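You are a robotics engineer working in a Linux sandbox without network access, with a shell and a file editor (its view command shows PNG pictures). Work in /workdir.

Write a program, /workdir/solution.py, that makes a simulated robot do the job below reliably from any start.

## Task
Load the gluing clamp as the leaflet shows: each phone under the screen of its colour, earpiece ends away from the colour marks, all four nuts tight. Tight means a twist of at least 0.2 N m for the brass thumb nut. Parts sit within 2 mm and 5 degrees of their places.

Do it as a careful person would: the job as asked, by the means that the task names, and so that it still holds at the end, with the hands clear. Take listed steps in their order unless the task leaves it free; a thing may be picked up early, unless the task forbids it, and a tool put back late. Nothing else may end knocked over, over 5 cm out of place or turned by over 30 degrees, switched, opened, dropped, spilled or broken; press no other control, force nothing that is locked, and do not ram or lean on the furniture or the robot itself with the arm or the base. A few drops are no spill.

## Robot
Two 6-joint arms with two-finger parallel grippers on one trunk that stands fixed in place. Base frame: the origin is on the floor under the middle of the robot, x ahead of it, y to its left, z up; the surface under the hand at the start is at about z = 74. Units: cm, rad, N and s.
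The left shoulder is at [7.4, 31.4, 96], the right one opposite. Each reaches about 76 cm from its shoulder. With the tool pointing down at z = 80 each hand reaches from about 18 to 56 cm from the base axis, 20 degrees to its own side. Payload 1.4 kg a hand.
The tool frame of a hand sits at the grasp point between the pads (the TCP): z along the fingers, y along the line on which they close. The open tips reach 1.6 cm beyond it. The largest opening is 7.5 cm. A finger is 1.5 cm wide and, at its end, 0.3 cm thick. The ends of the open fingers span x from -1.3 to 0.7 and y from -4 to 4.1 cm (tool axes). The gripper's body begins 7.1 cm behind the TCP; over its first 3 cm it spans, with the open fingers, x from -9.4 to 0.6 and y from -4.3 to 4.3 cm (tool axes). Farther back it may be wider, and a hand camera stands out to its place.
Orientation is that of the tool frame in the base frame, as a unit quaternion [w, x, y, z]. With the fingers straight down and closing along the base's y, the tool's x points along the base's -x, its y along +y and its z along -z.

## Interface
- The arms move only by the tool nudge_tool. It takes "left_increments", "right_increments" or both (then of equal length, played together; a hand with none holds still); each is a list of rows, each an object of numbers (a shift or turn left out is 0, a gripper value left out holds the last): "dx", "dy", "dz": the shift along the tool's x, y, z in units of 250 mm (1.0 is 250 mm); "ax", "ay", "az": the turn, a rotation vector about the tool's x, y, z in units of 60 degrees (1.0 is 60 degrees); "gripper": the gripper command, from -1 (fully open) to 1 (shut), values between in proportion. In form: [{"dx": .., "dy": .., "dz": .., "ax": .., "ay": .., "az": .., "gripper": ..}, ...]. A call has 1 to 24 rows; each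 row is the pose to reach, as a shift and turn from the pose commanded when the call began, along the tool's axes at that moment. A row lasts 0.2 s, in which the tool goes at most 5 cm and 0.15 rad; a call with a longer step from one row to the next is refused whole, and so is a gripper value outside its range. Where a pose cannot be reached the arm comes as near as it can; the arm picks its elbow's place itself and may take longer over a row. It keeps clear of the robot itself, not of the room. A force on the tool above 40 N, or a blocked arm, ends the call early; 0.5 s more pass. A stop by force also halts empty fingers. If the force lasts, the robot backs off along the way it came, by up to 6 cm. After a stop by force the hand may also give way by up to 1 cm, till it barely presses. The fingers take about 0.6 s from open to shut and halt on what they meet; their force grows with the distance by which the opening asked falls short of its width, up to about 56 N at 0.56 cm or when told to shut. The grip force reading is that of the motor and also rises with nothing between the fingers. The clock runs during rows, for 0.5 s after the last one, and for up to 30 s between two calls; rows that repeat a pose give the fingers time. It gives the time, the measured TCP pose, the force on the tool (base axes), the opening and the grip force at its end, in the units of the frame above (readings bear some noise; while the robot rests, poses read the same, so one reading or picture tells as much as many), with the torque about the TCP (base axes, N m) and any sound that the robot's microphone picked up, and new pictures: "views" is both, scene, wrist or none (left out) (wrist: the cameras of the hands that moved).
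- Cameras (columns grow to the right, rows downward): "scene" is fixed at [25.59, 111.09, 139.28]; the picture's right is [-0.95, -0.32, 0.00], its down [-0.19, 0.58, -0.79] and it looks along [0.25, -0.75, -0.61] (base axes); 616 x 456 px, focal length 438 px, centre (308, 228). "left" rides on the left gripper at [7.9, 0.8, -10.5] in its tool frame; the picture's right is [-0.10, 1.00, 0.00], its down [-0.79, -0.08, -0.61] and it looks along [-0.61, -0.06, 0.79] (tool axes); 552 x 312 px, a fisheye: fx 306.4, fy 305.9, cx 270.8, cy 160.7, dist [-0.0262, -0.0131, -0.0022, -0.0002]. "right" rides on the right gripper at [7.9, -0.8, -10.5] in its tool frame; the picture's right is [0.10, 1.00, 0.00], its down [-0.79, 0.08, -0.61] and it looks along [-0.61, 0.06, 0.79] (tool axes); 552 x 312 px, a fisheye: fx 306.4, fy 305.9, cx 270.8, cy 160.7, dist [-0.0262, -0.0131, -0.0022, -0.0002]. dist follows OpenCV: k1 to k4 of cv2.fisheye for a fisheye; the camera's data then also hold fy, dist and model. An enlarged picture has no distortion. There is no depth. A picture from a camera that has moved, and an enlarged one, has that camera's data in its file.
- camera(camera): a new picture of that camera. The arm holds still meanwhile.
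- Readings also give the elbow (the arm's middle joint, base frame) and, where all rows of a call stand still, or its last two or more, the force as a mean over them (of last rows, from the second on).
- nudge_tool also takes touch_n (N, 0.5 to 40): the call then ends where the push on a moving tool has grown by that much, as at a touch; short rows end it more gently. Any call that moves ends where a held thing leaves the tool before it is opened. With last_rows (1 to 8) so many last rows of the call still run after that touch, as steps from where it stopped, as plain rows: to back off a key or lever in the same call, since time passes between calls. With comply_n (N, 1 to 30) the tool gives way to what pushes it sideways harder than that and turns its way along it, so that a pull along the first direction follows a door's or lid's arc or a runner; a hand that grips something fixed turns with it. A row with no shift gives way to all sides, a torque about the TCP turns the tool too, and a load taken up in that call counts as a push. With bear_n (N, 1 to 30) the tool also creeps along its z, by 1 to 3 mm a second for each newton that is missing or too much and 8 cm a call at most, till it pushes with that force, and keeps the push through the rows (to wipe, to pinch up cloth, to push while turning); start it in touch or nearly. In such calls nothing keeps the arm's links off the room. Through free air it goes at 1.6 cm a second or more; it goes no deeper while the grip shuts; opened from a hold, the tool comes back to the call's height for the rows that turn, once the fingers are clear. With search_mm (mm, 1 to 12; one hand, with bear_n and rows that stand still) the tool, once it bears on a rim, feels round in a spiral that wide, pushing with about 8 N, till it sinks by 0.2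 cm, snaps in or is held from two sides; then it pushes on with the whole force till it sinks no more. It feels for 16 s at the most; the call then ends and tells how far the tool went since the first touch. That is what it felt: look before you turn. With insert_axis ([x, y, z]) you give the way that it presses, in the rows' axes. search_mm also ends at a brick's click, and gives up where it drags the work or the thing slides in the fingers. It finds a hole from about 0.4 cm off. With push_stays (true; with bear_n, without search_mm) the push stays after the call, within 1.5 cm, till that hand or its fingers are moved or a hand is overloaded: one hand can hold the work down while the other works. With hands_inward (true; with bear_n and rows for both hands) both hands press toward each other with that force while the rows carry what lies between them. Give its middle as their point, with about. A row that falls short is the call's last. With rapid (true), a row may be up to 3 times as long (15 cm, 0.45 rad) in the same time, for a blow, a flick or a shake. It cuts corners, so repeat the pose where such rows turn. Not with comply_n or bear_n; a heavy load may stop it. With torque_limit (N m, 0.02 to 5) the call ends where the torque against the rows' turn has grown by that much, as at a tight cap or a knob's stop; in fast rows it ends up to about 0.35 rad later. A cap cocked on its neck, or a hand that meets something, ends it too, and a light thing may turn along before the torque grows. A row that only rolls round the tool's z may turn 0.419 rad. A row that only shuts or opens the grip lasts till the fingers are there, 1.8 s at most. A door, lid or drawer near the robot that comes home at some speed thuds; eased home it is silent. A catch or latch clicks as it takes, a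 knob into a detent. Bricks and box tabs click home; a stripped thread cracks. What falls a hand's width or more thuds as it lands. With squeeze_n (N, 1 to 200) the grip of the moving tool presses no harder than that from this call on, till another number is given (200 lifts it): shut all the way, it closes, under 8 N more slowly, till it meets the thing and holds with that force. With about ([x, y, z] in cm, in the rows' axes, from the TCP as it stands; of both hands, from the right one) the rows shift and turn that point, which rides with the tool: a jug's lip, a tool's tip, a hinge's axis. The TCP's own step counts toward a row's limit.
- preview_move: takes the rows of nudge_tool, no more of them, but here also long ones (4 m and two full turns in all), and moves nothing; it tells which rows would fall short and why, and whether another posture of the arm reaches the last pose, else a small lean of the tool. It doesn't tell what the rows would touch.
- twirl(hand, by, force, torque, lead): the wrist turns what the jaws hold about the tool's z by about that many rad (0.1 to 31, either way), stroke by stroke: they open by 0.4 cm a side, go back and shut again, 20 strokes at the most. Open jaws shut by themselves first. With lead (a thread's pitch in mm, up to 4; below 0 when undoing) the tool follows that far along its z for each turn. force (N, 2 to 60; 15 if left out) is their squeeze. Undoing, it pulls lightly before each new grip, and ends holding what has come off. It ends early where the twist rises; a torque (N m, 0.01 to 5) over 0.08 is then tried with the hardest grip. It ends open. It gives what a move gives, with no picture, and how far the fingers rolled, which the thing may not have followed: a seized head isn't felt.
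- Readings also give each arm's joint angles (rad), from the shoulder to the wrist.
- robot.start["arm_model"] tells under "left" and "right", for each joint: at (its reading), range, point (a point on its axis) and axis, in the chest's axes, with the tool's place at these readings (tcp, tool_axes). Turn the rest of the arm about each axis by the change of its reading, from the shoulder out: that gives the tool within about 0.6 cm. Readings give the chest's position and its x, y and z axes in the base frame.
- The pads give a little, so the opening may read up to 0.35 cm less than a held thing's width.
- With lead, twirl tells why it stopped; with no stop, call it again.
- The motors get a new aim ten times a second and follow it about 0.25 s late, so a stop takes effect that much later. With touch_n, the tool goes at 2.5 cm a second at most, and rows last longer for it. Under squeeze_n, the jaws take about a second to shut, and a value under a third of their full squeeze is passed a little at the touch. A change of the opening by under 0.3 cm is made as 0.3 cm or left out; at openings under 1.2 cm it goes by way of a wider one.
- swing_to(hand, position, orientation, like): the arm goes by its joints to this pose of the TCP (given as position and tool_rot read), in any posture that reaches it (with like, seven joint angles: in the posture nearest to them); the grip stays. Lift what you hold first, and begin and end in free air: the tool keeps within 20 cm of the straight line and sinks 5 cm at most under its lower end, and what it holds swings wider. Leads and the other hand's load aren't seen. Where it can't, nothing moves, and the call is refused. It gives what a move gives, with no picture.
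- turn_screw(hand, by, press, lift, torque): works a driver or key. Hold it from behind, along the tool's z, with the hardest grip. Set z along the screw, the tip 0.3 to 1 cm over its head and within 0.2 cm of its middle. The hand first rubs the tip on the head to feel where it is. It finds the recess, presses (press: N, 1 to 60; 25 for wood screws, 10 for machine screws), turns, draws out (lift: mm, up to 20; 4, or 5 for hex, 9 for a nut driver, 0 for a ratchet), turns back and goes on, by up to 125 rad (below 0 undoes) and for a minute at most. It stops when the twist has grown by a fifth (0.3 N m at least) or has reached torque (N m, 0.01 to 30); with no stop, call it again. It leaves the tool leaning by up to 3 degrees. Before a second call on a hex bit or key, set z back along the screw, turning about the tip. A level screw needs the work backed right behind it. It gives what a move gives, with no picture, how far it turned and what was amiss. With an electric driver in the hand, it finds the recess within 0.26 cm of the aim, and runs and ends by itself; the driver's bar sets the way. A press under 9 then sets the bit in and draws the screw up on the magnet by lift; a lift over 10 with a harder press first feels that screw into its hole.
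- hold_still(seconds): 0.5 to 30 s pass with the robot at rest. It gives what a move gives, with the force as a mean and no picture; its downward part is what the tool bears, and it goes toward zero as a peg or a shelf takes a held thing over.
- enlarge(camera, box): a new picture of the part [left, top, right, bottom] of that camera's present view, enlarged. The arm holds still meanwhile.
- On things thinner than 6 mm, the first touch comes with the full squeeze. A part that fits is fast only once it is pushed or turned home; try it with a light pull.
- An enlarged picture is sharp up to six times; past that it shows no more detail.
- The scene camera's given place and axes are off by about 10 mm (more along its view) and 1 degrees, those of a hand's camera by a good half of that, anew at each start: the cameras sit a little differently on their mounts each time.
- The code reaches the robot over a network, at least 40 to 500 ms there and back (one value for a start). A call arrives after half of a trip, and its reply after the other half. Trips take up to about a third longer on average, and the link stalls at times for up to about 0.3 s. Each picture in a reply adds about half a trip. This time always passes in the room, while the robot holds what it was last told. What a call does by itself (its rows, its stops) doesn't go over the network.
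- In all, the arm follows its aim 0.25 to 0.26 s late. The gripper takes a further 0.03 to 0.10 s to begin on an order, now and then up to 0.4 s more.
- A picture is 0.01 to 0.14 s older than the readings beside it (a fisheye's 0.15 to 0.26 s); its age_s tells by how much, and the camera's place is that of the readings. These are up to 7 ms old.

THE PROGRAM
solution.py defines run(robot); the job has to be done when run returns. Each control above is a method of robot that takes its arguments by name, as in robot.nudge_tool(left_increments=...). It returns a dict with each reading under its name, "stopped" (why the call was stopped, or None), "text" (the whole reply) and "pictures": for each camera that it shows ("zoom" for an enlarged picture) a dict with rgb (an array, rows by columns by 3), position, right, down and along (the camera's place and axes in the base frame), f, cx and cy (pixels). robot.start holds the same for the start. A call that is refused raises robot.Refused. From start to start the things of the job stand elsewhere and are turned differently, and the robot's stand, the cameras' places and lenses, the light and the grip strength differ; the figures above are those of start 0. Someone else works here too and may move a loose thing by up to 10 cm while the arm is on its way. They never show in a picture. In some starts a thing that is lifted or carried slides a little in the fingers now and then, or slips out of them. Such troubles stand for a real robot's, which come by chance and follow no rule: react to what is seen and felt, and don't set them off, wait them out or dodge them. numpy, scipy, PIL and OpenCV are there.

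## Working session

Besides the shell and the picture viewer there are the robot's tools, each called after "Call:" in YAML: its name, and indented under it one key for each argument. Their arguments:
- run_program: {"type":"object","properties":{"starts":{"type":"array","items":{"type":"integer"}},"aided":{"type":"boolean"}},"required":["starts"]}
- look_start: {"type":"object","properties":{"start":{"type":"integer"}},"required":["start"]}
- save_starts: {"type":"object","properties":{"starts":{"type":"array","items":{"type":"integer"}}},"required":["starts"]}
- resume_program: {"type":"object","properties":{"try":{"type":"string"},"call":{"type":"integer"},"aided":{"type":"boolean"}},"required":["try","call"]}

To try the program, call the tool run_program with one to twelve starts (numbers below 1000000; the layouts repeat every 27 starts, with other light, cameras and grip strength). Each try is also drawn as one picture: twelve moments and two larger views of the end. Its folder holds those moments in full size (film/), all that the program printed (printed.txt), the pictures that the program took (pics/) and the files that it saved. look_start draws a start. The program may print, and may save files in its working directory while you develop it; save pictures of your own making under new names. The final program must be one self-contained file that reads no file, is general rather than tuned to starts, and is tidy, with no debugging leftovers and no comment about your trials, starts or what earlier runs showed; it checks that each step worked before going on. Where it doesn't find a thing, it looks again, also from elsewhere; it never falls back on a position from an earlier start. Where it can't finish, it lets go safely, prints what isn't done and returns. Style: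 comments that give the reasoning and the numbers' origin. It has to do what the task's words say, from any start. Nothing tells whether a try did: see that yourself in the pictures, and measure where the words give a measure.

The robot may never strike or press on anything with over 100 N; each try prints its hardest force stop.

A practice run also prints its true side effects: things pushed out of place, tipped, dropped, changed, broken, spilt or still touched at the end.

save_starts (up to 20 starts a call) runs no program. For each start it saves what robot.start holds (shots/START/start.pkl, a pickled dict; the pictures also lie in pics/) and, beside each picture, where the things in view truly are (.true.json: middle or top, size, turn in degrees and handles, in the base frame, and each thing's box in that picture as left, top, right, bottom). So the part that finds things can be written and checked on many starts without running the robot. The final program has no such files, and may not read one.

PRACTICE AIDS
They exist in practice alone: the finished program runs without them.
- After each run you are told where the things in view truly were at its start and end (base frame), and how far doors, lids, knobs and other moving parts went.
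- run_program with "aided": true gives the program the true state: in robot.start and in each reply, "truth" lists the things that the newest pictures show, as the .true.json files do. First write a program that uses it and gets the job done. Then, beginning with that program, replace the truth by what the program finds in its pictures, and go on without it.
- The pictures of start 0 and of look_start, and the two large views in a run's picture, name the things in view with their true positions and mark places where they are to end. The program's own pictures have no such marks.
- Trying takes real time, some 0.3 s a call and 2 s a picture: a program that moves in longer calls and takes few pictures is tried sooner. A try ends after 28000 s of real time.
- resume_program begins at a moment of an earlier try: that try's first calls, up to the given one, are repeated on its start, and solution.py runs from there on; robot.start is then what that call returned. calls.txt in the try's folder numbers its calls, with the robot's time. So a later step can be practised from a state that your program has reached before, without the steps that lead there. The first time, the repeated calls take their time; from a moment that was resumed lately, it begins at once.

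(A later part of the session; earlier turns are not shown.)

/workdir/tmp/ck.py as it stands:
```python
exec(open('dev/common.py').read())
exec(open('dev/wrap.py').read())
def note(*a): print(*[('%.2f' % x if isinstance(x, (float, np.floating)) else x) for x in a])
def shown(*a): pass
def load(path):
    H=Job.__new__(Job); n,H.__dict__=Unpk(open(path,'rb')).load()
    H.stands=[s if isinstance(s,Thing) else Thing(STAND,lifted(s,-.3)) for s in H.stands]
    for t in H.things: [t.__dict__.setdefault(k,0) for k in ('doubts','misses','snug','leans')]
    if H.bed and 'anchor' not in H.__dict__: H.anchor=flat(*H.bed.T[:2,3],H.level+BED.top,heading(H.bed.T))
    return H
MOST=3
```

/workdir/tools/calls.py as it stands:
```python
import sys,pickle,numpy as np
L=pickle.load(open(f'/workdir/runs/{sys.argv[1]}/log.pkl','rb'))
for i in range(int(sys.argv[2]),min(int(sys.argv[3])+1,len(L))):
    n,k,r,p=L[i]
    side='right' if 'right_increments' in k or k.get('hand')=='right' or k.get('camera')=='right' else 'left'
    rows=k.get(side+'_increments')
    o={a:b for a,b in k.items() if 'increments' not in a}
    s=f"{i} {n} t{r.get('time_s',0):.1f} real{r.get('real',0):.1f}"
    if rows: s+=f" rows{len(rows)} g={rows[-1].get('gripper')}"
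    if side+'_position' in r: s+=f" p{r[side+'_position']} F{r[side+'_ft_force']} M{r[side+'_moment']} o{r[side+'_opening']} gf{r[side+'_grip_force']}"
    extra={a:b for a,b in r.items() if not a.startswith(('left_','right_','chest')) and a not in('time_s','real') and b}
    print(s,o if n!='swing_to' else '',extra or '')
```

Call:
run_program:
  starts: [200,201,202,203,204,205,206,207,208,209,210,211]

```text
start 200: the program ran to its end; ended at 2746 s after 1489 calls; force stops 0; side effects: none; picture: runs/032_start200/film.png
truly, at the start (base frame, cm): gluing clamp bed middle [51.7, 30.0, 77.6], turned -90.0 degrees; open white phone middle [39.3, 61.6, 74.8], turned 101.0 degrees; white replacement screen middle [37.1, 9.0, 75.4], turned -90.0 degrees; orange foam pad middle [47.2, 72.8, 74.8], turned -32.0 degrees; black platen middle [53.3, 9.0, 74.8], turned -90.0 degrees; open gold phone middle [34.8, 53.0, 74.8], turned 93.0 degrees; gold replacement screen middle [37.1, -9.0, 75.4], turned -90.0 degrees; orange foam pad middle [53.3, 60.0, 74.8], turned -90.0 degrees; black platen middle [58.0, 0.3, 74.8], turned -103.0 degrees; open blue phone middle [31.5, 72.4, 74.8], turned 76.0 degrees; blue replacement screen middle [37.1, 0.0, 75.4], turned -90.0 degrees; orange foam pad middle [53.3, 51.0, 74.8], turned -90.0 degrees; black platen middle [53.8, -18.4, 74.6], turned 82.0 degrees; red clamp bar middle [39.5, 30.0, 74.9], turned -90.0 degrees; red clamp bar middle [34.9, 30.0, 74.9], turned -90.0 degrees; brass thumb nut middle [27.1, 41.0, 74.7], turned 155.0 degrees
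truly, at the end (base frame, cm): gluing clamp bed middle [51.6, 30.0, 77.6], turned -90.0 degrees; open white phone middle [51.6, 38.4, 76.2], turned -90.0 degrees; white replacement screen middle [51.6, 38.3, 76.6], turned -90.0 degrees; orange foam pad middle [51.7, 21.5, 77.1], turned -90.0 degrees; black platen middle [51.6, 38.4, 77.9], turned -90.0 degrees; open gold phone middle [51.6, 30.0, 76.2], turned -90.0 degrees; gold replacement screen middle [51.6, 30.0, 76.6], turned -90.0 degrees; orange foam pad middle [51.6, 30.0, 77.1], turned -90.0 degrees; black platen middle [51.6, 30.0, 77.9], turned -90.0 degrees; open blue phone middle [51.6, 21.5, 76.2], turned -90.0 degrees; blue replacement screen middle [51.6, 21.5, 76.6], turned -90.0 degrees; orange foam pad middle [51.6, 38.4, 77.1], turned -90.0 degrees; black platen middle [51.6, 21.6, 77.9], turned 90.0 degrees; red clamp bar middle [48.0, 29.9, 78.8], turned -90.0 degrees; red clamp bar middle [55.3, 30.0, 78.8], turned 90.0 degrees; brass thumb nut middle [55.2, 43.3, 80.1], turned -167.0 degrees
Trying again: the left arm does not reach [48.  42.4 83.3]
The clamp is loaded and all four nuts are tight.

start 201: the program ran to its end; ended at 5095 s after 3318 calls; force stops 0; side effects: none; picture: runs/032_start201/film.png
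truly, at the start (base frame, cm): gluing clamp bed middle [61.7, 15.0, 77.6], turned -90.0 degrees; open white phone middle [47.1, 45.0, 74.8], turned -90.0 degrees; white replacement screen middle [47.1, -6.0, 75.4], turned -90.0 degrees; orange foam pad middle [65.8, 59.9, 74.8], turned -131.0 degrees; black platen middle [63.3, -6.0, 74.8], turned -90.0 degrees; open gold phone middle [47.1, 36.0, 74.8], turned -90.0 degrees; gold replacement screen middle [47.1, -24.0, 75.4], turned -90.0 degrees; orange foam pad middle [63.3, 45.0, 74.8], turned -90.0 degrees; black platen middle [66.1, -14.4, 74.8], turned 94.0 degrees; open blue phone middle [47.1, 58.2, 74.8], turned 4.0 degrees; blue replacement screen middle [47.1, -15.0, 75.4], turned -90.0 degrees; orange foam pad middle [63.3, 36.0, 74.8], turned -90.0 degrees; black platen middle [54.4, -31.9, 74.7], turned -75.0 degrees; red clamp bar middle [49.5, 15.0, 74.9], turned -90.0 degrees; red clamp bar middle [44.9, 15.0, 74.9], turned -90.0 degrees; brass thumb nut middle [38.2, 28.2, 75.1], turned -99.0 degrees
truly, at the end (base frame, cm): gluing clamp bed middle [61.7, 15.0, 77.6], turned -90.0 degrees; open white phone middle [61.7, 23.4, 76.2], turned -90.0 degrees; white replacement screen middle [61.7, 23.4, 76.6], turned -90.0 degrees; orange foam pad middle [61.7, 6.6, 77.1], turned -90.0 degrees; black platen middle [61.7, 23.4, 77.9], turned -90.0 degrees; open gold phone middle [61.7, 15.0, 76.2], turned -90.0 degrees; gold replacement screen middle [61.7, 14.9, 76.6], turned -90.0 degrees; orange foam pad middle [61.8, 15.0, 77.1], turned -90.0 degrees; black platen middle [61.7, 14.9, 77.9], turned 90.0 degrees; open blue phone middle [61.7, 6.6, 76.2], turned -90.0 degrees; blue replacement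 screen middle [61.7, 6.5, 76.6], turned -90.0 degrees; orange foam pad middle [61.7, 23.4, 77.1], turned -90.0 degrees; black platen middle [61.7, 6.6, 77.9], turned -90.0 degrees; red clamp bar middle [50.9, 17.7, 74.9], turned -90.0 degrees; red clamp bar middle [47.8, 35.0, 74.9], turned 60.0 degrees; brass thumb nut middle [38.2, 28.2, 75.1], turned -100.0 degrees
Trying again: the blue phone was not where it had been seen
Trying again: the fingers did not get down beside the bar
Not done: the work does not get on. Not in place: bar, bar, nut, nut, nut, nut; the nuts are not all tight.

start 202: the program ran to its end; ended at 2996 s after 1640 calls; force stops 0; side effects: none; picture: runs/032_start202/film.png
truly, at the start (base frame, cm): gluing clamp bed middle [56.7, 25.0, 77.6], turned -90.0 degrees; open white phone middle [36.1, 54.0, 74.8], turned -100.0 degrees; white replacement screen middle [42.1, 4.0, 75.4], turned -90.0 degrees; orange foam pad middle [59.3, 67.2, 74.8], turned 37.0 degrees; black platen middle [58.3, 4.0, 74.8], turned -90.0 degrees; open gold phone middle [42.1, 46.0, 74.8], turned -90.0 degrees; gold replacement screen middle [42.1, -14.0, 75.4], turned -90.0 degrees; orange foam pad middle [58.3, 55.0, 74.8], turned -90.0 degrees; black platen middle [58.3, -5.0, 74.8], turned -90.0 degrees; open blue phone middle [42.3, 68.0, 74.8], turned 55.0 degrees; blue replacement screen middle [42.1, -5.0, 75.4], turned -90.0 degrees; orange foam pad middle [58.3, 46.0, 74.8], turned -90.0 degrees; black platen middle [58.3, -22.0, 74.7], turned 40.0 degrees; red clamp bar middle [44.5, 25.0, 74.9], turned -90.0 degrees; red clamp bar middle [39.9, 25.0, 74.9], turned -90.0 degrees; brass thumb nut middle [35.6, 33.7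, 75.1], turned -25.0 degrees
truly, at the end (base frame, cm): gluing clamp bed middle [56.7, 25.0, 77.6], turned -90.0 degrees; open white phone middle [56.7, 33.4, 76.2], turned -90.0 degrees; white replacement screen middle [56.7, 33.3, 76.6], turned -90.0 degrees; orange foam pad middle [56.8, 16.6, 77.1], turned 90.0 degrees; black platen middle [56.7, 33.4, 77.9], turned -90.0 degrees; open gold phone middle [56.7, 25.0, 76.2], turned -90.0 degrees; gold replacement screen middle [56.7, 24.9, 76.6], turned -90.0 degrees; orange foam pad middle [56.7, 25.0, 77.1], turned -90.0 degrees; black platen middle [56.8, 25.0, 77.9], turned -90.0 degrees; open blue phone middle [56.7, 16.6, 76.2], turned -90.0 degrees; blue replacement screen middle [56.7, 16.5, 76.6], turned -90.0 degrees; orange foam pad middle [56.7, 33.3, 77.1], turned -90.0 degrees; black platen middle [56.8, 16.6, 77.9], turned 90.0 degrees; red clamp bar middle [53.1, 25.0, 78.8], turned -90.0 degrees; red clamp bar middle [60.3, 25.0, 78.8], turned -90.0 degrees; brass thumb nut middle [53.1, 38.3, 80.1], turned -99.0 degrees
Trying again: the left arm stopped: stopped in row 7 (left hand): the held thing left the tool; the commanded pose is now the measured one
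Trying again: the left arm stopped: stopped in row 5 (left hand): the held thing left the tool; the commanded pose is now the measured one
The clamp is loaded and all four nuts are tight.

start 203: the program ran to its end; ended at 3075 s after 1635 calls; force stops 0; side effects: none; picture: runs/032_start203/film.png
truly, at the start (base frame, cm): gluing clamp bed middle [56.7, 15.0, 77.6], turned -90.0 degrees; open white phone middle [42.1, 45.0, 74.8], turned -90.0 degrees; white replacement screen middle [42.1, -6.0, 75.4], turned -90.0 degrees; orange foam pad middle [56.5, 57.9, 74.8], turned 16.0 degrees; black platen middle [58.3, -6.0, 74.8], turned -90.0 degrees; open gold phone middle [42.1, 36.0, 74.8], turned -90.0 degrees; gold replacement screen middle [42.1, -24.0, 75.4], turned -90.0 degrees; orange foam pad middle [61.8, 44.8, 74.8], turned -116.0 degrees; black platen middle [57.8, -17.8, 74.8], turned -156.0 degrees; open blue phone middle [45.0, 56.7, 74.8], turned -8.0 degrees; blue replacement screen middle [42.1, -15.0, 75.4], turned -90.0 degrees; orange foam pad middle [58.3, 36.0, 74.8], turned -90.0 degrees; black platen middle [56.8, -32.6, 74.7], turned -53.0 degrees; red clamp bar middle [44.5, 15.0, 74.9], turned -90.0 degrees; red clamp bar middle [39.9, 15.0, 74.9], turned -90.0 degrees; brass thumb nut middle [34.3, 28.2, 75.1], turned 1.0 degrees
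truly, at the end (base frame, cm): gluing clamp bed middle [56.7, 15.0, 77.6], turned -90.0 degrees; open white phone middle [56.6, 23.4, 76.2], turned -90.0 degrees; white replacement screen middle [56.6, 23.4, 76.6], turned -90.0 degrees; orange foam pad middle [56.8, 6.1, 77.1], turned -90.0 degrees; black platen middle [56.6, 23.3, 77.9], turned -90.0 degrees; open gold phone middle [56.6, 15.0, 76.2], turned -90.0 degrees; gold replacement screen middle [56.6, 15.0, 76.6], turned -90.0 degrees; orange foam pad middle [56.6, 15.0, 77.1], turned -90.0 degrees; black platen middle [56.5, 15.0, 77.9], turned 90.0 degrees; open blue phone middle [56.7, 6.5, 76.2], turned -90.0 degrees; blue replacement screen middle [56.7, 6.5, 76.6], turned -90.0 degrees; orange foam pad middle [56.6, 23.4, 77.1], turned -90.0 degrees; black platen middle [56.7, 6.5, 77.9], turned -90.0 degrees; red clamp bar middle [53.1, 15.0, 78.8], turned -90.0 degrees; red clamp bar middle [60.2, 15.0, 78.8], turned -90.0 degrees; brass thumb nut middle [60.3, 28.3, 80.0], turned -4.0 degrees
Trying again: the left arm stopped: stopped in row 5 (left hand): the held thing left the tool; the commanded pose is now the measured one
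Trying again: the left arm stopped: stopped in row 9 (left hand): the held thing left the tool; the commanded pose is now the measured one
The clamp is loaded and all four nuts are tight.

start 204: the program ran to its end; ended at 2721 s after 1530 calls; force stops 0; side effects: none; picture: runs/032_start204/film.png
truly, at the start (base frame, cm): gluing clamp bed middle [50.8, 10.2, 77.6], turned -90.0 degrees; open white phone middle [36.1, 40.2, 74.8], turned -90.0 degrees; white replacement screen middle [36.2, -10.8, 75.4], turned -90.0 degrees; orange foam pad middle [52.3, 49.2, 74.8], turned -90.0 degrees; black platen middle [50.1, -10.7, 74.8], turned 82.0 degrees; open gold phone middle [36.1, 31.2, 74.8], turned -90.0 degrees; gold replacement screen middle [36.3, -28.8, 75.4], turned -90.0 degrees; orange foam pad middle [52.3, 40.2, 74.8], turned -90.0 degrees; black platen middle [58.3, -23.4, 74.8], turned -112.0 degrees; open blue phone middle [37.2, 53.8, 74.8], turned 33.0 degrees; blue replacement screen middle [36.3, -19.8, 75.4], turned -90.0 degrees; orange foam pad middle [52.3, 31.2, 74.8], turned -90.0 degrees; black platen middle [53.6, -33.4, 74.8], turned -85.0 degrees; red clamp bar middle [38.6, 10.2, 74.9], turned -90.0 degrees; red clamp bar middle [34.0, 10.2, 74.9], turned -90.0 degrees; brass thumb nut middle [28.1, 22.7, 75.1], turned 112.0 degrees
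truly, at the end (base frame, cm): gluing clamp bed middle [50.7, 10.1, 77.6], turned -90.0 degrees; open white phone middle [50.7, 18.5, 76.2], turned -90.0 degrees; orange foam pad middle [50.8, 1.7, 77.1], turned -90.0 degrees; black platen middle [50.6, 18.6, 77.9], turned 90.0 degrees; open gold phone middle [50.7, 10.2, 76.2], turned -90.0 degrees; gold replacement screen middle [50.7, 10.2, 76.6], turned -90.0 degrees; orange foam pad middle [50.8, 10.2, 77.1], turned -90.0 degrees; black platen middle [50.7, 10.1, 77.9], turned 90.0 degrees; open blue phone middle [50.7, 1.7, 76.2], turned -90.0 degrees; blue replacement screen middle [50.7, 1.7, 76.6], turned -90.0 degrees; orange foam pad middle [50.6, 18.6, 77.1], turned -90.0 degrees; black platen middle [50.8, 1.7, 77.9], turned -90.0 degrees; red clamp bar middle [47.2, 10.2, 78.8], turned -90.0 degrees; red clamp bar middle [54.3, 10.2, 78.8], turned -90.0 degrees; brass thumb nut middle [54.3, -3.2, 80.0], turned -178.0 degrees; brass thumb nut middle [54.3, 23.4, 80.0], turned 106.0 degrees
Trying again: the left arm stopped: stopped in row 20 (left hand): the held thing left the tool; the commanded pose is now the measured one
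The clamp is loaded and all four nuts are tight.

start 205: the program ran to its end; ended at 2954 s after 1670 calls; force stops 0; side effects: none; picture: runs/032_start205/film.png
truly, at the start (base frame, cm): gluing clamp bed middle [46.3, 20.4, 77.6], turned -90.0 degrees; open white phone middle [31.8, 50.4, 74.8], turned -90.0 degrees; white replacement screen middle [31.6, -0.6, 75.4], turned -90.0 degrees; orange foam pad middle [51.3, 60.4, 74.8], turned -78.0 degrees; black platen middle [47.8, -0.6, 74.8], turned -90.0 degrees; open gold phone middle [29.2, 42.1, 74.8], turned -102.0 degrees; gold replacement screen middle [31.5, -18.6, 75.4], turned -90.0 degrees; orange foam pad middle [48.0, 50.4, 74.8], turned -90.0 degrees; black platen middle [51.9, -10.4, 74.8], turned -62.0 degrees; open blue phone middle [31.1, 64.0, 74.8], turned -13.0 degrees; blue replacement screen middle [31.6, -9.6, 75.4], turned -90.0 degrees; orange foam pad middle [47.9, 41.4, 74.8], turned -90.0 degrees; black platen middle [42.6, -26.2, 74.7], turned 58.0 degrees; red clamp bar middle [34.1, 20.4, 74.9], turned -90.0 degrees; red clamp bar middle [29.5, 20.4, 74.9], turned -90.0 degrees; brass thumb nut middle [22.1, 29.7, 75.0], turned -156.0 degrees
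truly, at the end (base frame, cm): gluing clamp bed middle [46.2, 20.4, 77.6], turned -90.0 degrees; open white phone middle [46.2, 28.8, 76.2], turned -90.0 degrees; white replacement screen middle [46.2, 28.8, 76.6], turned -90.0 degrees; orange foam pad middle [46.2, 11.9, 77.1], turned -90.0 degrees; black platen middle [46.2, 28.8, 77.9], turned -90.0 degrees; open gold phone middle [46.2, 20.4, 76.2], turned -90.0 degrees; gold replacement screen middle [46.2, 20.4, 76.6], turned -90.0 degrees; orange foam pad middle [46.2, 20.4, 77.1], turned -90.0 degrees; black platen middle [46.3, 20.4, 77.9], turned -90.0 degrees; open blue phone middle [46.1, 12.0, 76.2], turned -90.0 degrees; blue replacement screen middle [46.1, 12.0, 76.6], turned -90.0 degrees; orange foam pad middle [46.2, 28.8, 77.1], turned -90.0 degrees; black platen middle [46.1, 11.9, 77.9], turned 90.0 degrees; red clamp bar middle [42.6, 20.4, 78.8], turned -90.0 degrees; red clamp bar middle [49.8, 20.4, 78.8], turned 90.0 degrees; brass thumb nut middle [42.5, 7.1, 80.0], turned -126.0 degrees
Trying again: the left arm stopped: stopped in row 5 (left hand): the held thing left the tool; the commanded pose is now the measured one
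Trying again: the left arm stopped: stopped in row 6 (left hand): the held thing left the tool; the commanded pose is now the measured one
Trying again: the left arm stopped: stopped in row 6 (left hand): the held thing left the tool; the commanded pose is now the measured one
Trying again: the bar is not made out in the fingers
The clamp is loaded and all four nuts are tight.

start 206: the program ran to its end; ended at 2730 s after 1558 calls; force stops 0; side effects: none; picture: runs/032_start206/film.png
truly, at the start (base frame, cm): gluing clamp bed middle [51.7, 20.0, 77.6], turned -90.0 degrees; open white phone middle [35.7, 53.8, 74.8], turned 90.0 degrees; white replacement screen middle [37.1, -1.0, 75.4], turned -90.0 degrees; orange foam pad middle [51.2, 57.6, 74.8], turned 96.0 degrees; black platen middle [49.0, -1.2, 74.8], turned -70.0 degrees; open gold phone middle [34.9, 43.7, 74.8], turned -78.0 degrees; gold replacement screen middle [37.1, -19.0, 75.4], turned -90.0 degrees; orange foam pad middle [53.3, 50.0, 74.8], turned -90.0 degrees; black platen middle [53.3, -10.0, 74.8], turned -90.0 degrees; open blue phone middle [32.7, 63.3, 74.8], turned 110.0 degrees; blue replacement screen middle [37.1, -10.0, 75.4], turned -90.0 degrees; orange foam pad middle [53.3, 41.0, 74.8], turned -90.0 degrees; black platen middle [46.9, -27.6, 74.6], turned 95.0 degrees; red clamp bar middle [39.5, 20.0, 74.9], turned -90.0 degrees; red clamp bar middle [34.9, 20.0, 74.9], turned -90.0 degrees; brass thumb nut middle [29.3, 21.0, 75.1], turned 100.0 degrees
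truly, at the end (base frame, cm): gluing clamp bed middle [51.7, 20.0, 77.6], turned -90.0 degrees; open white phone middle [51.7, 28.4, 76.2], turned -90.0 degrees; white replacement screen middle [51.7, 28.4, 76.6], turned -90.0 degrees; orange foam pad middle [51.6, 11.7, 77.1], turned 90.0 degrees; black platen middle [51.7, 28.4, 77.9], turned -90.0 degrees; open gold phone middle [51.7, 20.0, 76.2], turned -90.0 degrees; gold replacement screen middle [51.7, 20.0, 76.6], turned -90.0 degrees; orange foam pad middle [51.7, 20.0, 77.1], turned -90.0 degrees; black platen middle [51.6, 20.0, 77.9], turned -90.0 degrees; open blue phone middle [51.7, 11.6, 76.2], turned -90.0 degrees; blue replacement screen middle [51.6, 11.6, 76.6], turned -90.0 degrees; orange foam pad middle [51.7, 28.4, 77.1], turned -90.0 degrees; black platen middle [51.7, 11.7, 77.9], turned 90.0 degrees; red clamp bar middle [48.1, 20.0, 78.8], turned -90.0 degrees; red clamp bar middle [55.3, 20.1, 78.8], turned -90.0 degrees; brass thumb nut middle [55.2, 6.7, 80.0], turned 142.0 degrees
Trying again: the left arm stopped: stopped in row 5 (left hand): the held thing left the tool; the commanded pose is now the measured one
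Trying again: the left arm stopped: stopped in row 9 (left hand): the held thing left the tool; the commanded pose is now the measured one
Trying again: the nut was not where it had been seen
The clamp is loaded and all four nuts are tight.

start 207: the program ran to its end; ended at 3401 s after 1941 calls; force stops 0; side effects: none; picture: runs/032_start207/film.png
truly, at the start (base frame, cm): gluing clamp bed middle [56.7, 30.0, 77.6], turned -90.0 degrees; open white phone middle [42.1, 60.0, 74.8], turned -90.0 degrees; white replacement screen middle [42.1, 9.0, 75.4], turned -90.0 degrees; orange foam pad middle [57.2, 72.8, 74.8], turned -85.0 degrees; black platen middle [54.9, 8.6, 74.8], turned 98.0 degrees; open gold phone middle [36.3, 51.2, 74.8], turned 98.0 degrees; gold replacement screen middle [42.1, -9.0, 75.4], turned -90.0 degrees; orange foam pad middle [58.3, 60.0, 74.8], turned -90.0 degrees; black platen middle [58.3, 0.0, 74.8], turned -90.0 degrees; open blue phone middle [42.3, 74.8, 74.8], turned 37.0 degrees; blue replacement screen middle [42.1, 0.0, 75.4], turned -90.0 degrees; orange foam pad middle [58.3, 51.0, 74.8], turned -90.0 degrees; black platen middle [58.1, -13.7, 74.8], turned 16.0 degrees; red clamp bar middle [44.5, 30.0, 74.9], turned -90.0 degrees; red clamp bar middle [39.9, 30.0, 74.9], turned -90.0 degrees; brass thumb nut middle [33.4, 43.8, 75.1], turned 42.0 degrees
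truly, at the end (base frame, cm): gluing clamp bed middle [56.6, 30.0, 77.6], turned -90.0 degrees; open white phone middle [56.7, 38.4, 76.2], turned -90.0 degrees; white replacement screen middle [56.7, 38.4, 76.6], turned -90.0 degrees; orange foam pad middle [56.7, 21.6, 77.1], turned -90.0 degrees; black platen middle [56.6, 38.4, 77.9], turned 90.0 degrees; open gold phone middle [56.7, 30.0, 76.2], turned -90.0 degrees; gold replacement screen middle [56.7, 30.0, 76.6], turned -90.0 degrees; orange foam pad middle [56.7, 30.0, 77.1], turned -90.0 degrees; black platen middle [56.6, 30.1, 77.9], turned -90.0 degrees; open blue phone middle [56.6, 21.6, 76.2], turned -90.0 degrees; blue replacement screen middle [56.7, 21.6, 76.6], turned -90.0 degrees; orange foam pad middle [56.7, 38.4, 77.1], turned -90.0 degrees; black platen middle [56.7, 21.6, 77.9], turned 90.0 degrees; red clamp bar middle [53.1, 30.0, 78.8], turned -90.0 degrees; red clamp bar middle [60.2, 30.0, 78.8], turned 90.0 degrees; brass thumb nut middle [60.2, 43.3, 80.0], turned -110.0 degrees
Trying again: the pad does not land in its place
Trying again: the platen does not lie between the fingers as planned
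The clamp is loaded and all four nuts are tight.

start 208: the program ran to its end; ended at 3663 s after 1673 calls; force stops 0; side effects: none; picture: runs/032_start208/film.png
truly, at the start (base frame, cm): gluing clamp bed middle [46.7, 10.0, 77.6], turned -90.0 degrees; open white phone middle [32.1, 40.0, 74.8], turned -90.0 degrees; white replacement screen middle [32.1, -11.0, 75.4], turned -90.0 degrees; orange foam pad middle [51.8, 54.4, 74.8], turned 177.0 degrees; black platen middle [48.3, -11.0, 74.8], turned -90.0 degrees; open gold phone middle [32.1, 31.0, 74.8], turned -90.0 degrees; gold replacement screen middle [32.1, -29.0, 75.4], turned -90.0 degrees; orange foam pad middle [48.3, 40.0, 74.8], turned -90.0 degrees; black platen middle [48.3, -20.0, 74.8], turned -90.0 degrees; open blue phone middle [40.2, 54.7, 74.8], turned -90.0 degrees; blue replacement screen middle [32.1, -20.0, 75.4], turned -90.0 degrees; orange foam pad middle [46.2, 32.7, 74.8], turned -93.0 degrees; black platen middle [50.6, -35.7, 74.8], turned 143.0 degrees; red clamp bar middle [34.5, 10.0, 74.9], turned -90.0 degrees; red clamp bar middle [29.9, 10.0, 74.9], turned -90.0 degrees; brass thumb nut middle [22.2, 28.9, 74.7], turned 109.0 degrees
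truly, at the end (base frame, cm): gluing clamp bed middle [46.5, 10.0, 77.6], turned -90.0 degrees; open white phone middle [46.5, 18.4, 76.2], turned -90.0 degrees; white replacement screen middle [46.5, 18.4, 76.6], turned -90.0 degrees; orange foam pad middle [46.6, 1.5, 77.1], turned 89.0 degrees; black platen middle [46.6, 18.4, 77.9], turned -90.0 degrees; open gold phone middle [46.5, 10.0, 76.2], turned -90.0 degrees; gold replacement screen middle [46.5, 10.0, 76.6], turned -90.0 degrees; black platen middle [46.6, 10.0, 77.9], turned -90.0 degrees; open blue phone middle [46.5, 1.6, 76.2], turned -90.0 degrees; blue replacement screen middle [46.5, 1.5, 76.6], turned -90.0 degrees; orange foam pad middle [46.5, 10.0, 77.1], turned -90.0 degrees; black platen middle [46.6, 1.5, 77.9], turned 90.0 degrees; red clamp bar middle [43.0, 10.0, 78.8], turned -90.0 degrees; red clamp bar middle [50.2, 9.9, 78.8], turned -90.0 degrees; brass thumb nut middle [50.2, 23.3, 80.0], turned -27.0 degrees; brass thumb nut middle [43.0, 23.3, 80.1], turned 47.0 degrees
Trying again: the nut does not lie between the fingers as planned
The clamp is loaded and all four nuts are tight.

start 209: the program ran to its end; ended at 2285 s after 1330 calls; force stops 0; side effects: none; picture: runs/032_start209/film.png
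truly, at the start (base frame, cm): gluing clamp bed middle [46.7, 25.0, 77.6], turned -90.0 degrees; open white phone middle [32.1, 55.0, 74.8], turned -90.0 degrees; white replacement screen middle [32.1, 4.0, 75.4], turned -90.0 degrees; orange foam pad middle [48.3, 64.0, 74.8], turned -90.0 degrees; black platen middle [48.3, 4.0, 74.8], turned -90.0 degrees; open gold phone middle [32.1, 46.0, 74.8], turned -90.0 degrees; gold replacement screen middle [32.1, -14.0, 75.4], turned -90.0 degrees; orange foam pad middle [54.0, 56.7, 74.8], turned 85.0 degrees; black platen middle [54.7, -6.7, 74.8], turned 0.0 degrees; open blue phone middle [26.6, 69.7, 74.8], turned -29.0 degrees; blue replacement screen middle [32.1, -5.0, 75.4], turned -90.0 degrees; orange foam pad middle [48.3, 46.0, 74.8], turned -90.0 degrees; black platen middle [44.2, -23.4, 74.6], turned -107.0 degrees; red clamp bar middle [34.5, 25.0, 74.9], turned -90.0 degrees; red clamp bar middle [29.9, 25.0, 74.9], turned -90.0 degrees; brass thumb nut middle [24.0, 34.8, 75.1], turned -33.0 degrees
truly, at the end (base frame, cm): gluing clamp bed middle [46.6, 25.0, 77.6], turned -90.0 degrees; open white phone middle [46.6, 33.4, 76.2], turned -90.0 degrees; white replacement screen middle [46.6, 33.3, 76.6], turned -90.0 degrees; orange foam pad middle [46.7, 25.0, 77.1], turned -90.0 degrees; black platen middle [46.6, 33.4, 77.9], turned -90.0 degrees; open gold phone middle [46.6, 24.9, 76.2], turned -90.0 degrees; gold replacement screen middle [46.7, 25.0, 76.6], turned -90.0 degrees; orange foam pad middle [46.7, 16.6, 77.1], turned 90.0 degrees; black platen middle [46.7, 25.0, 77.9], turned 90.0 degrees; open blue phone middle [46.6, 16.5, 76.2], turned -90.0 degrees; blue replacement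 screen middle [46.7, 16.5, 76.6], turned -90.0 degrees; orange foam pad middle [46.6, 33.3, 77.1], turned -90.0 degrees; black platen middle [46.7, 16.6, 77.9], turned -90.0 degrees; red clamp bar middle [43.1, 24.9, 78.8], turned -90.0 degrees; red clamp bar middle [50.3, 25.0, 78.8], turned -90.0 degrees; brass thumb nut middle [50.2, 11.7, 80.0], turned -67.0 degrees
The clamp is loaded and all four nuts are tight.

start 210: the program ran to its end; ended at 2611 s after 1498 calls; force stops 0; side effects: none; picture: runs/032_start210/film.png
truly, at the start (base frame, cm): gluing clamp bed middle [51.7, 25.0, 77.6], turned -90.0 degrees; open white phone middle [37.1, 55.0, 74.8], turned -90.0 degrees; white replacement screen middle [37.1, 4.0, 75.4], turned -90.0 degrees; orange foam pad middle [53.8, 66.5, 74.8], turned -37.0 degrees; black platen middle [53.3, 4.0, 74.8], turned -90.0 degrees; open gold phone middle [37.1, 46.0, 74.8], turned -90.0 degrees; gold replacement screen middle [37.1, -14.0, 75.4], turned -90.0 degrees; orange foam pad middle [53.3, 55.0, 74.8], turned -90.0 degrees; black platen middle [53.3, -5.0, 74.8], turned -90.0 degrees; open blue phone middle [35.6, 67.4, 74.8], turned -155.0 degrees; blue replacement screen middle [37.1, -5.0, 75.4], turned -90.0 degrees; orange foam pad middle [53.3, 46.0, 74.8], turned -90.0 degrees; black platen middle [57.0, -22.0, 74.7], turned -118.0 degrees; red clamp bar middle [39.5, 25.0, 74.9], turned -90.0 degrees; red clamp bar middle [34.9, 25.0, 74.9], turned -90.0 degrees; brass thumb nut middle [29.6, 25.5, 75.1], turned -125.0 degrees
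truly, at the end (base frame, cm): gluing clamp bed middle [51.6, 25.0, 77.6], turned -90.0 degrees; open white phone middle [51.6, 33.4, 76.2], turned -90.0 degrees; white replacement screen middle [51.6, 33.4, 76.6], turned -90.0 degrees; orange foam pad middle [51.7, 16.5, 77.1], turned -90.0 degrees; black platen middle [51.6, 33.4, 77.9], turned -90.0 degrees; open gold phone middle [51.6, 25.0, 76.2], turned -90.0 degrees; gold replacement screen middle [51.7, 25.0, 76.6], turned -90.0 degrees; orange foam pad middle [51.8, 25.0, 77.1], turned -90.0 degrees; black platen middle [51.6, 25.0, 77.9], turned -90.0 degrees; open blue phone middle [51.6, 16.6, 76.2], turned -90.0 degrees; blue replacement screen middle [51.6, 16.6, 76.6], turned -90.0 degrees; orange foam pad middle [51.7, 33.4, 77.1], turned -90.0 degrees; black platen middle [51.7, 16.6, 77.9], turned -90.0 degrees; red clamp bar middle [48.1, 25.0, 78.8], turned -90.0 degrees; red clamp bar middle [55.3, 25.1, 78.8], turned 90.0 degrees; brass thumb nut middle [55.2, 38.3, 80.0], turned 158.0 degrees
Trying again: the left arm stopped: stopped in row 10 (left hand): the held thing left the tool; the commanded pose is now the measured one
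Trying again: the nut does not lie between the fingers as planned
Trying again: the left arm does not reach [47.3 11.6 83. ]
The clamp is loaded and all four nuts are tight.

start 211: the program ran to its end; ended at 3652 s after 1836 calls; force stops 0; side effects: none; picture: runs/032_start211/film.png
truly, at the start (base frame, cm): gluing clamp bed middle [56.7, 20.0, 77.6], turned -90.0 degrees; open white phone middle [42.1, 50.0, 74.8], turned -90.0 degrees; white replacement screen middle [42.1, -1.0, 75.4], turned -90.0 degrees; orange foam pad middle [62.0, 63.4, 74.8], turned 90.0 degrees; black platen middle [58.3, -1.0, 74.8], turned -90.0 degrees; open gold phone middle [42.1, 41.0, 74.8], turned -90.0 degrees; gold replacement screen middle [42.1, -19.0, 75.4], turned -90.0 degrees; orange foam pad middle [58.3, 50.0, 74.8], turned -90.0 degrees; black platen middle [58.3, -10.0, 74.8], turned -90.0 degrees; open blue phone middle [40.1, 65.3, 74.8], turned 157.0 degrees; blue replacement screen middle [42.1, -10.0, 75.4], turned -90.0 degrees; orange foam pad middle [58.3, 41.0, 74.8], turned -90.0 degrees; black platen middle [55.1, -22.8, 74.8], turned 80.0 degrees; red clamp bar middle [44.5, 20.0, 74.9], turned -90.0 degrees; red clamp bar middle [39.9, 20.0, 74.9], turned -90.0 degrees; brass thumb nut middle [35.6, 33.4, 75.1], turned -67.0 degrees
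truly, at the end (base frame, cm): gluing clamp bed middle [54.7, 20.3, 77.6], turned -83.0 degrees; open white phone middle [53.7, 28.6, 76.2], turned -83.0 degrees; orange foam pad middle [55.8, 12.0, 77.1], turned 97.0 degrees; black platen middle [54.5, 20.3, 77.9], turned -83.0 degrees; open gold phone middle [54.7, 20.2, 76.2], turned -83.0 degrees; gold replacement screen middle [54.7, 20.2, 76.6], turned -83.0 degrees; orange foam pad middle [54.6, 20.2, 77.1], turned -82.0 degrees; black platen middle [53.5, 28.7, 77.9], turned -83.0 degrees; open blue phone middle [55.9, 11.9, 76.2], turned -83.0 degrees; blue replacement screen middle [55.9, 11.9, 76.6], turned -83.0 degrees; orange foam pad middle [53.6, 28.7, 77.1], turned -83.0 degrees; black platen middle [55.9, 12.0, 77.9], turned 98.0 degrees; red clamp bar middle [51.2, 19.8, 78.8], turned -83.0 degrees; red clamp bar middle [58.2, 20.8, 78.8], turned -83.0 degrees; brass thumb nut middle [60.0, 7.5, 80.1], turned 134.0 degrees; brass thumb nut middle [52.9, 6.6, 80.0], turned -154.0 degrees
Trying again: the fingers met the screen under a pad
The clamp is loaded and all four nuts are tight.
```

```bash
cd /workdir && ls runs/032_start201 && ls runs/032_start201/pics | head -8 && ls runs/032_start201/pics | wc -l && head -20 runs/032_start201/calls.txt | cut -c1-250 && cat tmp/calls.py tools/ov.py tmp/pics.py dev/wrap.py
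```

```text
calls.txt
film
film.png
pics
printed.txt
solution.py
000_left.json
000_left.png
000_right.json
000_right.png
000_scene.json
000_scene.png
004_right.json
004_right.png
1900
1 0.8 s swing_to
2 5.1 s nudge_tool
3 5.3 s camera
4 7.9 s nudge_tool
5 8.1 s camera
6 11.5 s nudge_tool
7 11.6 s camera
8 14.4 s nudge_tool
9 14.6 s camera
10 17.6 s nudge_tool
11 17.8 s camera
12 20.1 s nudge_tool
13 20.3 s camera
14 38.5 s nudge_tool
15 38.7 s camera
16 41.9 s nudge_tool
17 42.1 s camera
18 45.1 s nudge_tool
19 45.2 s camera
20 49.0 s nudge_tool
import pickle,sys,numpy as np
L=pickle.load(open(f'/workdir/runs/{sys.argv[1]}/log.pkl','rb'))
for i in range(int(sys.argv[2]),int(sys.argv[3])+1):
    n,k,r,_=L[i]; s=next((x[:-11] for x in k if x.endswith('_increments')),None)
    if s: print(i,s[0],len(k[s+'_increments']),'g%.2f'%k[s+'_increments'][-1]['gripper'] if 'gripper' in k[s+'_increments'][-1] else '     ','t%.1f'%r.get('time_s',0),r.get(s+'_position'),r.get(s+'_opening'),r.get(s+'_ft_force'),(r.get('stopped') or '')[:50])
    else: print(i,n)
"usage: ov.py run cols scale idx|a:b ... : logged pictures with the fitted models -> tmp/a.png"
exec(open('/workdir/dev/common.py').read())
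run,cols,sc=sys.argv[1],int(sys.argv[2]),float(sys.argv[3]); d=f'/workdir/runs/{run}/'
L=pickle.load(open(d+'log.pkl','rb')); S=pickle.load(open(d+'seen.pkl','rb')); ims=[]; idx=[]
SH={s.name:s for s in [BED,*COUNT]}
for a in sys.argv[4:]:
    idx+=list(range(int(a.split(':')[0]),min(len(L),int(a.split(':')[1])+1))) if ':' in a else [int(a)]
for i in idx:
    for k,p in L[i][3].items():
        p['rgb']=cv2.imdecode(p['png'],1); mine=[s for s in S if s[0]==i]; pic=Picture(p)
        if mine: pic.hand=[(b,inv(mine[0][4])) for b in finger_bodies(mine[0][5])]
        im=pic.rgb.copy()
        for s in mine:
            others=[(SH[o[1]].solids[0],o[2]) for o in mine if o[1]!=s[1] and o[1]!='bed']
            e=pic.edges(SH[s[1]],s[2],.004,others)
            if e is None: continue
            P,al,rays,g,w=e; uv=pic.pixel(apply(s[2],P)); q=pic.pixel(rays*10)
            for a,b,ww in zip(uv,q,w): cv2.circle(im,tuple(int(v) for v in (a-.5)*16),12,(0,255,0) if ww>0 and norm(a-b)<1.2 else (255,0,255),-1,cv2.LINE_AA,4)
        im=cv2.resize(im,None,fx=sc,fy=sc,interpolation=cv2.INTER_AREA if sc<1 else cv2.INTER_CUBIC)
        cv2.putText(im,f'{i} '+' '.join('%s %d'%(s[1].split()[-1],100*s[3]) for s in mine),(4,14),0,.5,(255,255,0),1); ims.append(im)
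sheet(ims,cols)
exec(open('tmp/ck.py').read())
from functools import lru_cache
@lru_cache(20)
def logs(run):
    L=pickle.load(open(f'runs/{run}/log.pkl','rb')); seen=pickle.load(open(f'runs/{run}/seen.pkl','rb'))
    cks=sorted(int(f.split('_')[-1][:-4]) for f in glob.glob(f'runs/{run}/ck_*.pkl'))
    return L,seen,cks
@lru_cache(50)
def job(run,n): return load(f'runs/{run}/ck_{n}.pkl')
def state(run,n):
    cks=logs(run)[2]; return job(run,max([c for c in cks if c<=n] or cks[:1]))
def pic(run,n):
    L=logs(run)[0]; H=state(run,n)
    k,p=next(iter(L[n][3].items())); P=Picture(dict(p,rgb=cv2.imdecode(p['png'],1))); side=L[n][1]['camera']; arm=getattr(H,side)
    k=max(i for i in range(n) if side+'_joint angles' in L[i][2]); q0,o0=arm.q,arm.opening; arm.take(L[k][2])
    P.arm,P.q,P.opening,P.n=arm,arm.q,arm.opening,n; arm.q,arm.opening=q0,o0
    return arm.locate(P)


# ---- dev wrapper
import pickle, time, base64, zlib, sys, traceback, io
np.set_printoptions(suppress=True, precision=2, linewidth=220, floatmode='fixed')
LOG = None
NOTES = sys.stdout
RESUME = globals().get('RESUME')
STOP = None; MOST = 10
def note(*a):
    print('[%d %.0f]' % (LOG.n, LOG.t) if LOG else '', *[('%.2f' % x if isinstance(x, (float, np.floating)) else x) for x in a], file=NOTES, flush=True)
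class Log:
    def __init__(s, robot):
        s.r = robot; s.L = []; s.start = robot.start; s.Refused = robot.Refused; s.n = 0; s.t = 0; s.seen = []; s.base = 0
        s.add('start', {}, robot.start, 0)
    def add(s, n, k, r, dt):
        pics = {c: dict({a: b for a, b in p.items() if a != 'rgb'}, png=cv2.imencode('.jpg', np.asarray(p['rgb']), [1, 97, cv2.IMWRITE_JPEG_SAMPLING_FACTOR, 0x111111])[1]) for c, p in (r.get('pictures') or {}).items()}
        s.L.append((n, k, dict({a: b for a, b in r.items() if a not in ('pictures', 'text')}, real=dt), pics)); s.t = r.get('time_s', s.t)
    def __getattr__(s, n):
        if n.startswith('__'): raise AttributeError(n)
        f = getattr(s.r, n)
        def g(**k):
            t = time.time()
            try: r = f(**k)
            except s.Refused as e:
                note('REFUSED', n, e); s.n += 1; s.add(n, k, {}, 0); raise
            s.n += 1; s.add(n, k, r, time.time() - t); return r
        return g
    def save(s): pickle.dump(s.L, open('log.pkl', 'wb')); pickle.dump(s.seen, open('seen.pkl', 'wb'))
def shown(p, shape, seen): LOG.seen.append((p.n, shape.name, inv(p.T) @ seen.T, seen.share, inv(p.hand[0][1]) @ p.T, p.opening))
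def all_shapes(): return {s.name: s for s in globals().values() if isinstance(s, Shape)} | {s.name: s for s in COUNT}
class Pk(pickle.Pickler):
    def persistent_id(s, o):
        if isinstance(o, Shape): return ('shape', o.name)
        if isinstance(o, Log): return ('log', 0)
        if isinstance(o, type) and globals().get(o.__name__) is o and not o.__module__.startswith(('scipy', 'numpy')): return ('class', o.__name__)
        if isinstance(o, dict) and 'pictures' in o: return ('dict', {k: v for k, v in o.items() if k != 'pictures'})
class Unpk(pickle.Unpickler):
    def persistent_load(s, p): return all_shapes()[p[1]] if p[0] == 'shape' else LOG if p[0] == 'log' else globals()[p[1]] if p[0] == 'class' else p[1]
def ckpt(H, label=''):
    n = LOG.base + LOG.n
    with open('ck_%d.pkl' % n, 'wb') as f: Pk(f).dump((n, H.__dict__))
    note('CKPT', n, label)
def restore(cls):
    H = cls.__new__(cls); LOG.base, H.__dict__ = Unpk(io.BytesIO(zlib.decompress(base64.b64decode(RESUME)))).load(); return H
real_run = globals().get('run')
def run(robot):
    global LOG, NOTES
    NOTES = open('notes.txt', 'w')
    LOG = Log(robot); t = time.time(); c = time.process_time()
    try: (globals().get('experiment') or real_run)(LOG)
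    except Exception as e: traceback.print_exc(file=NOTES); print('CRASH', repr(e))
    finally:
        note('END real %.0f cpu %.0f' % (time.time() - t, time.process_time() - c)); LOG.save()
```

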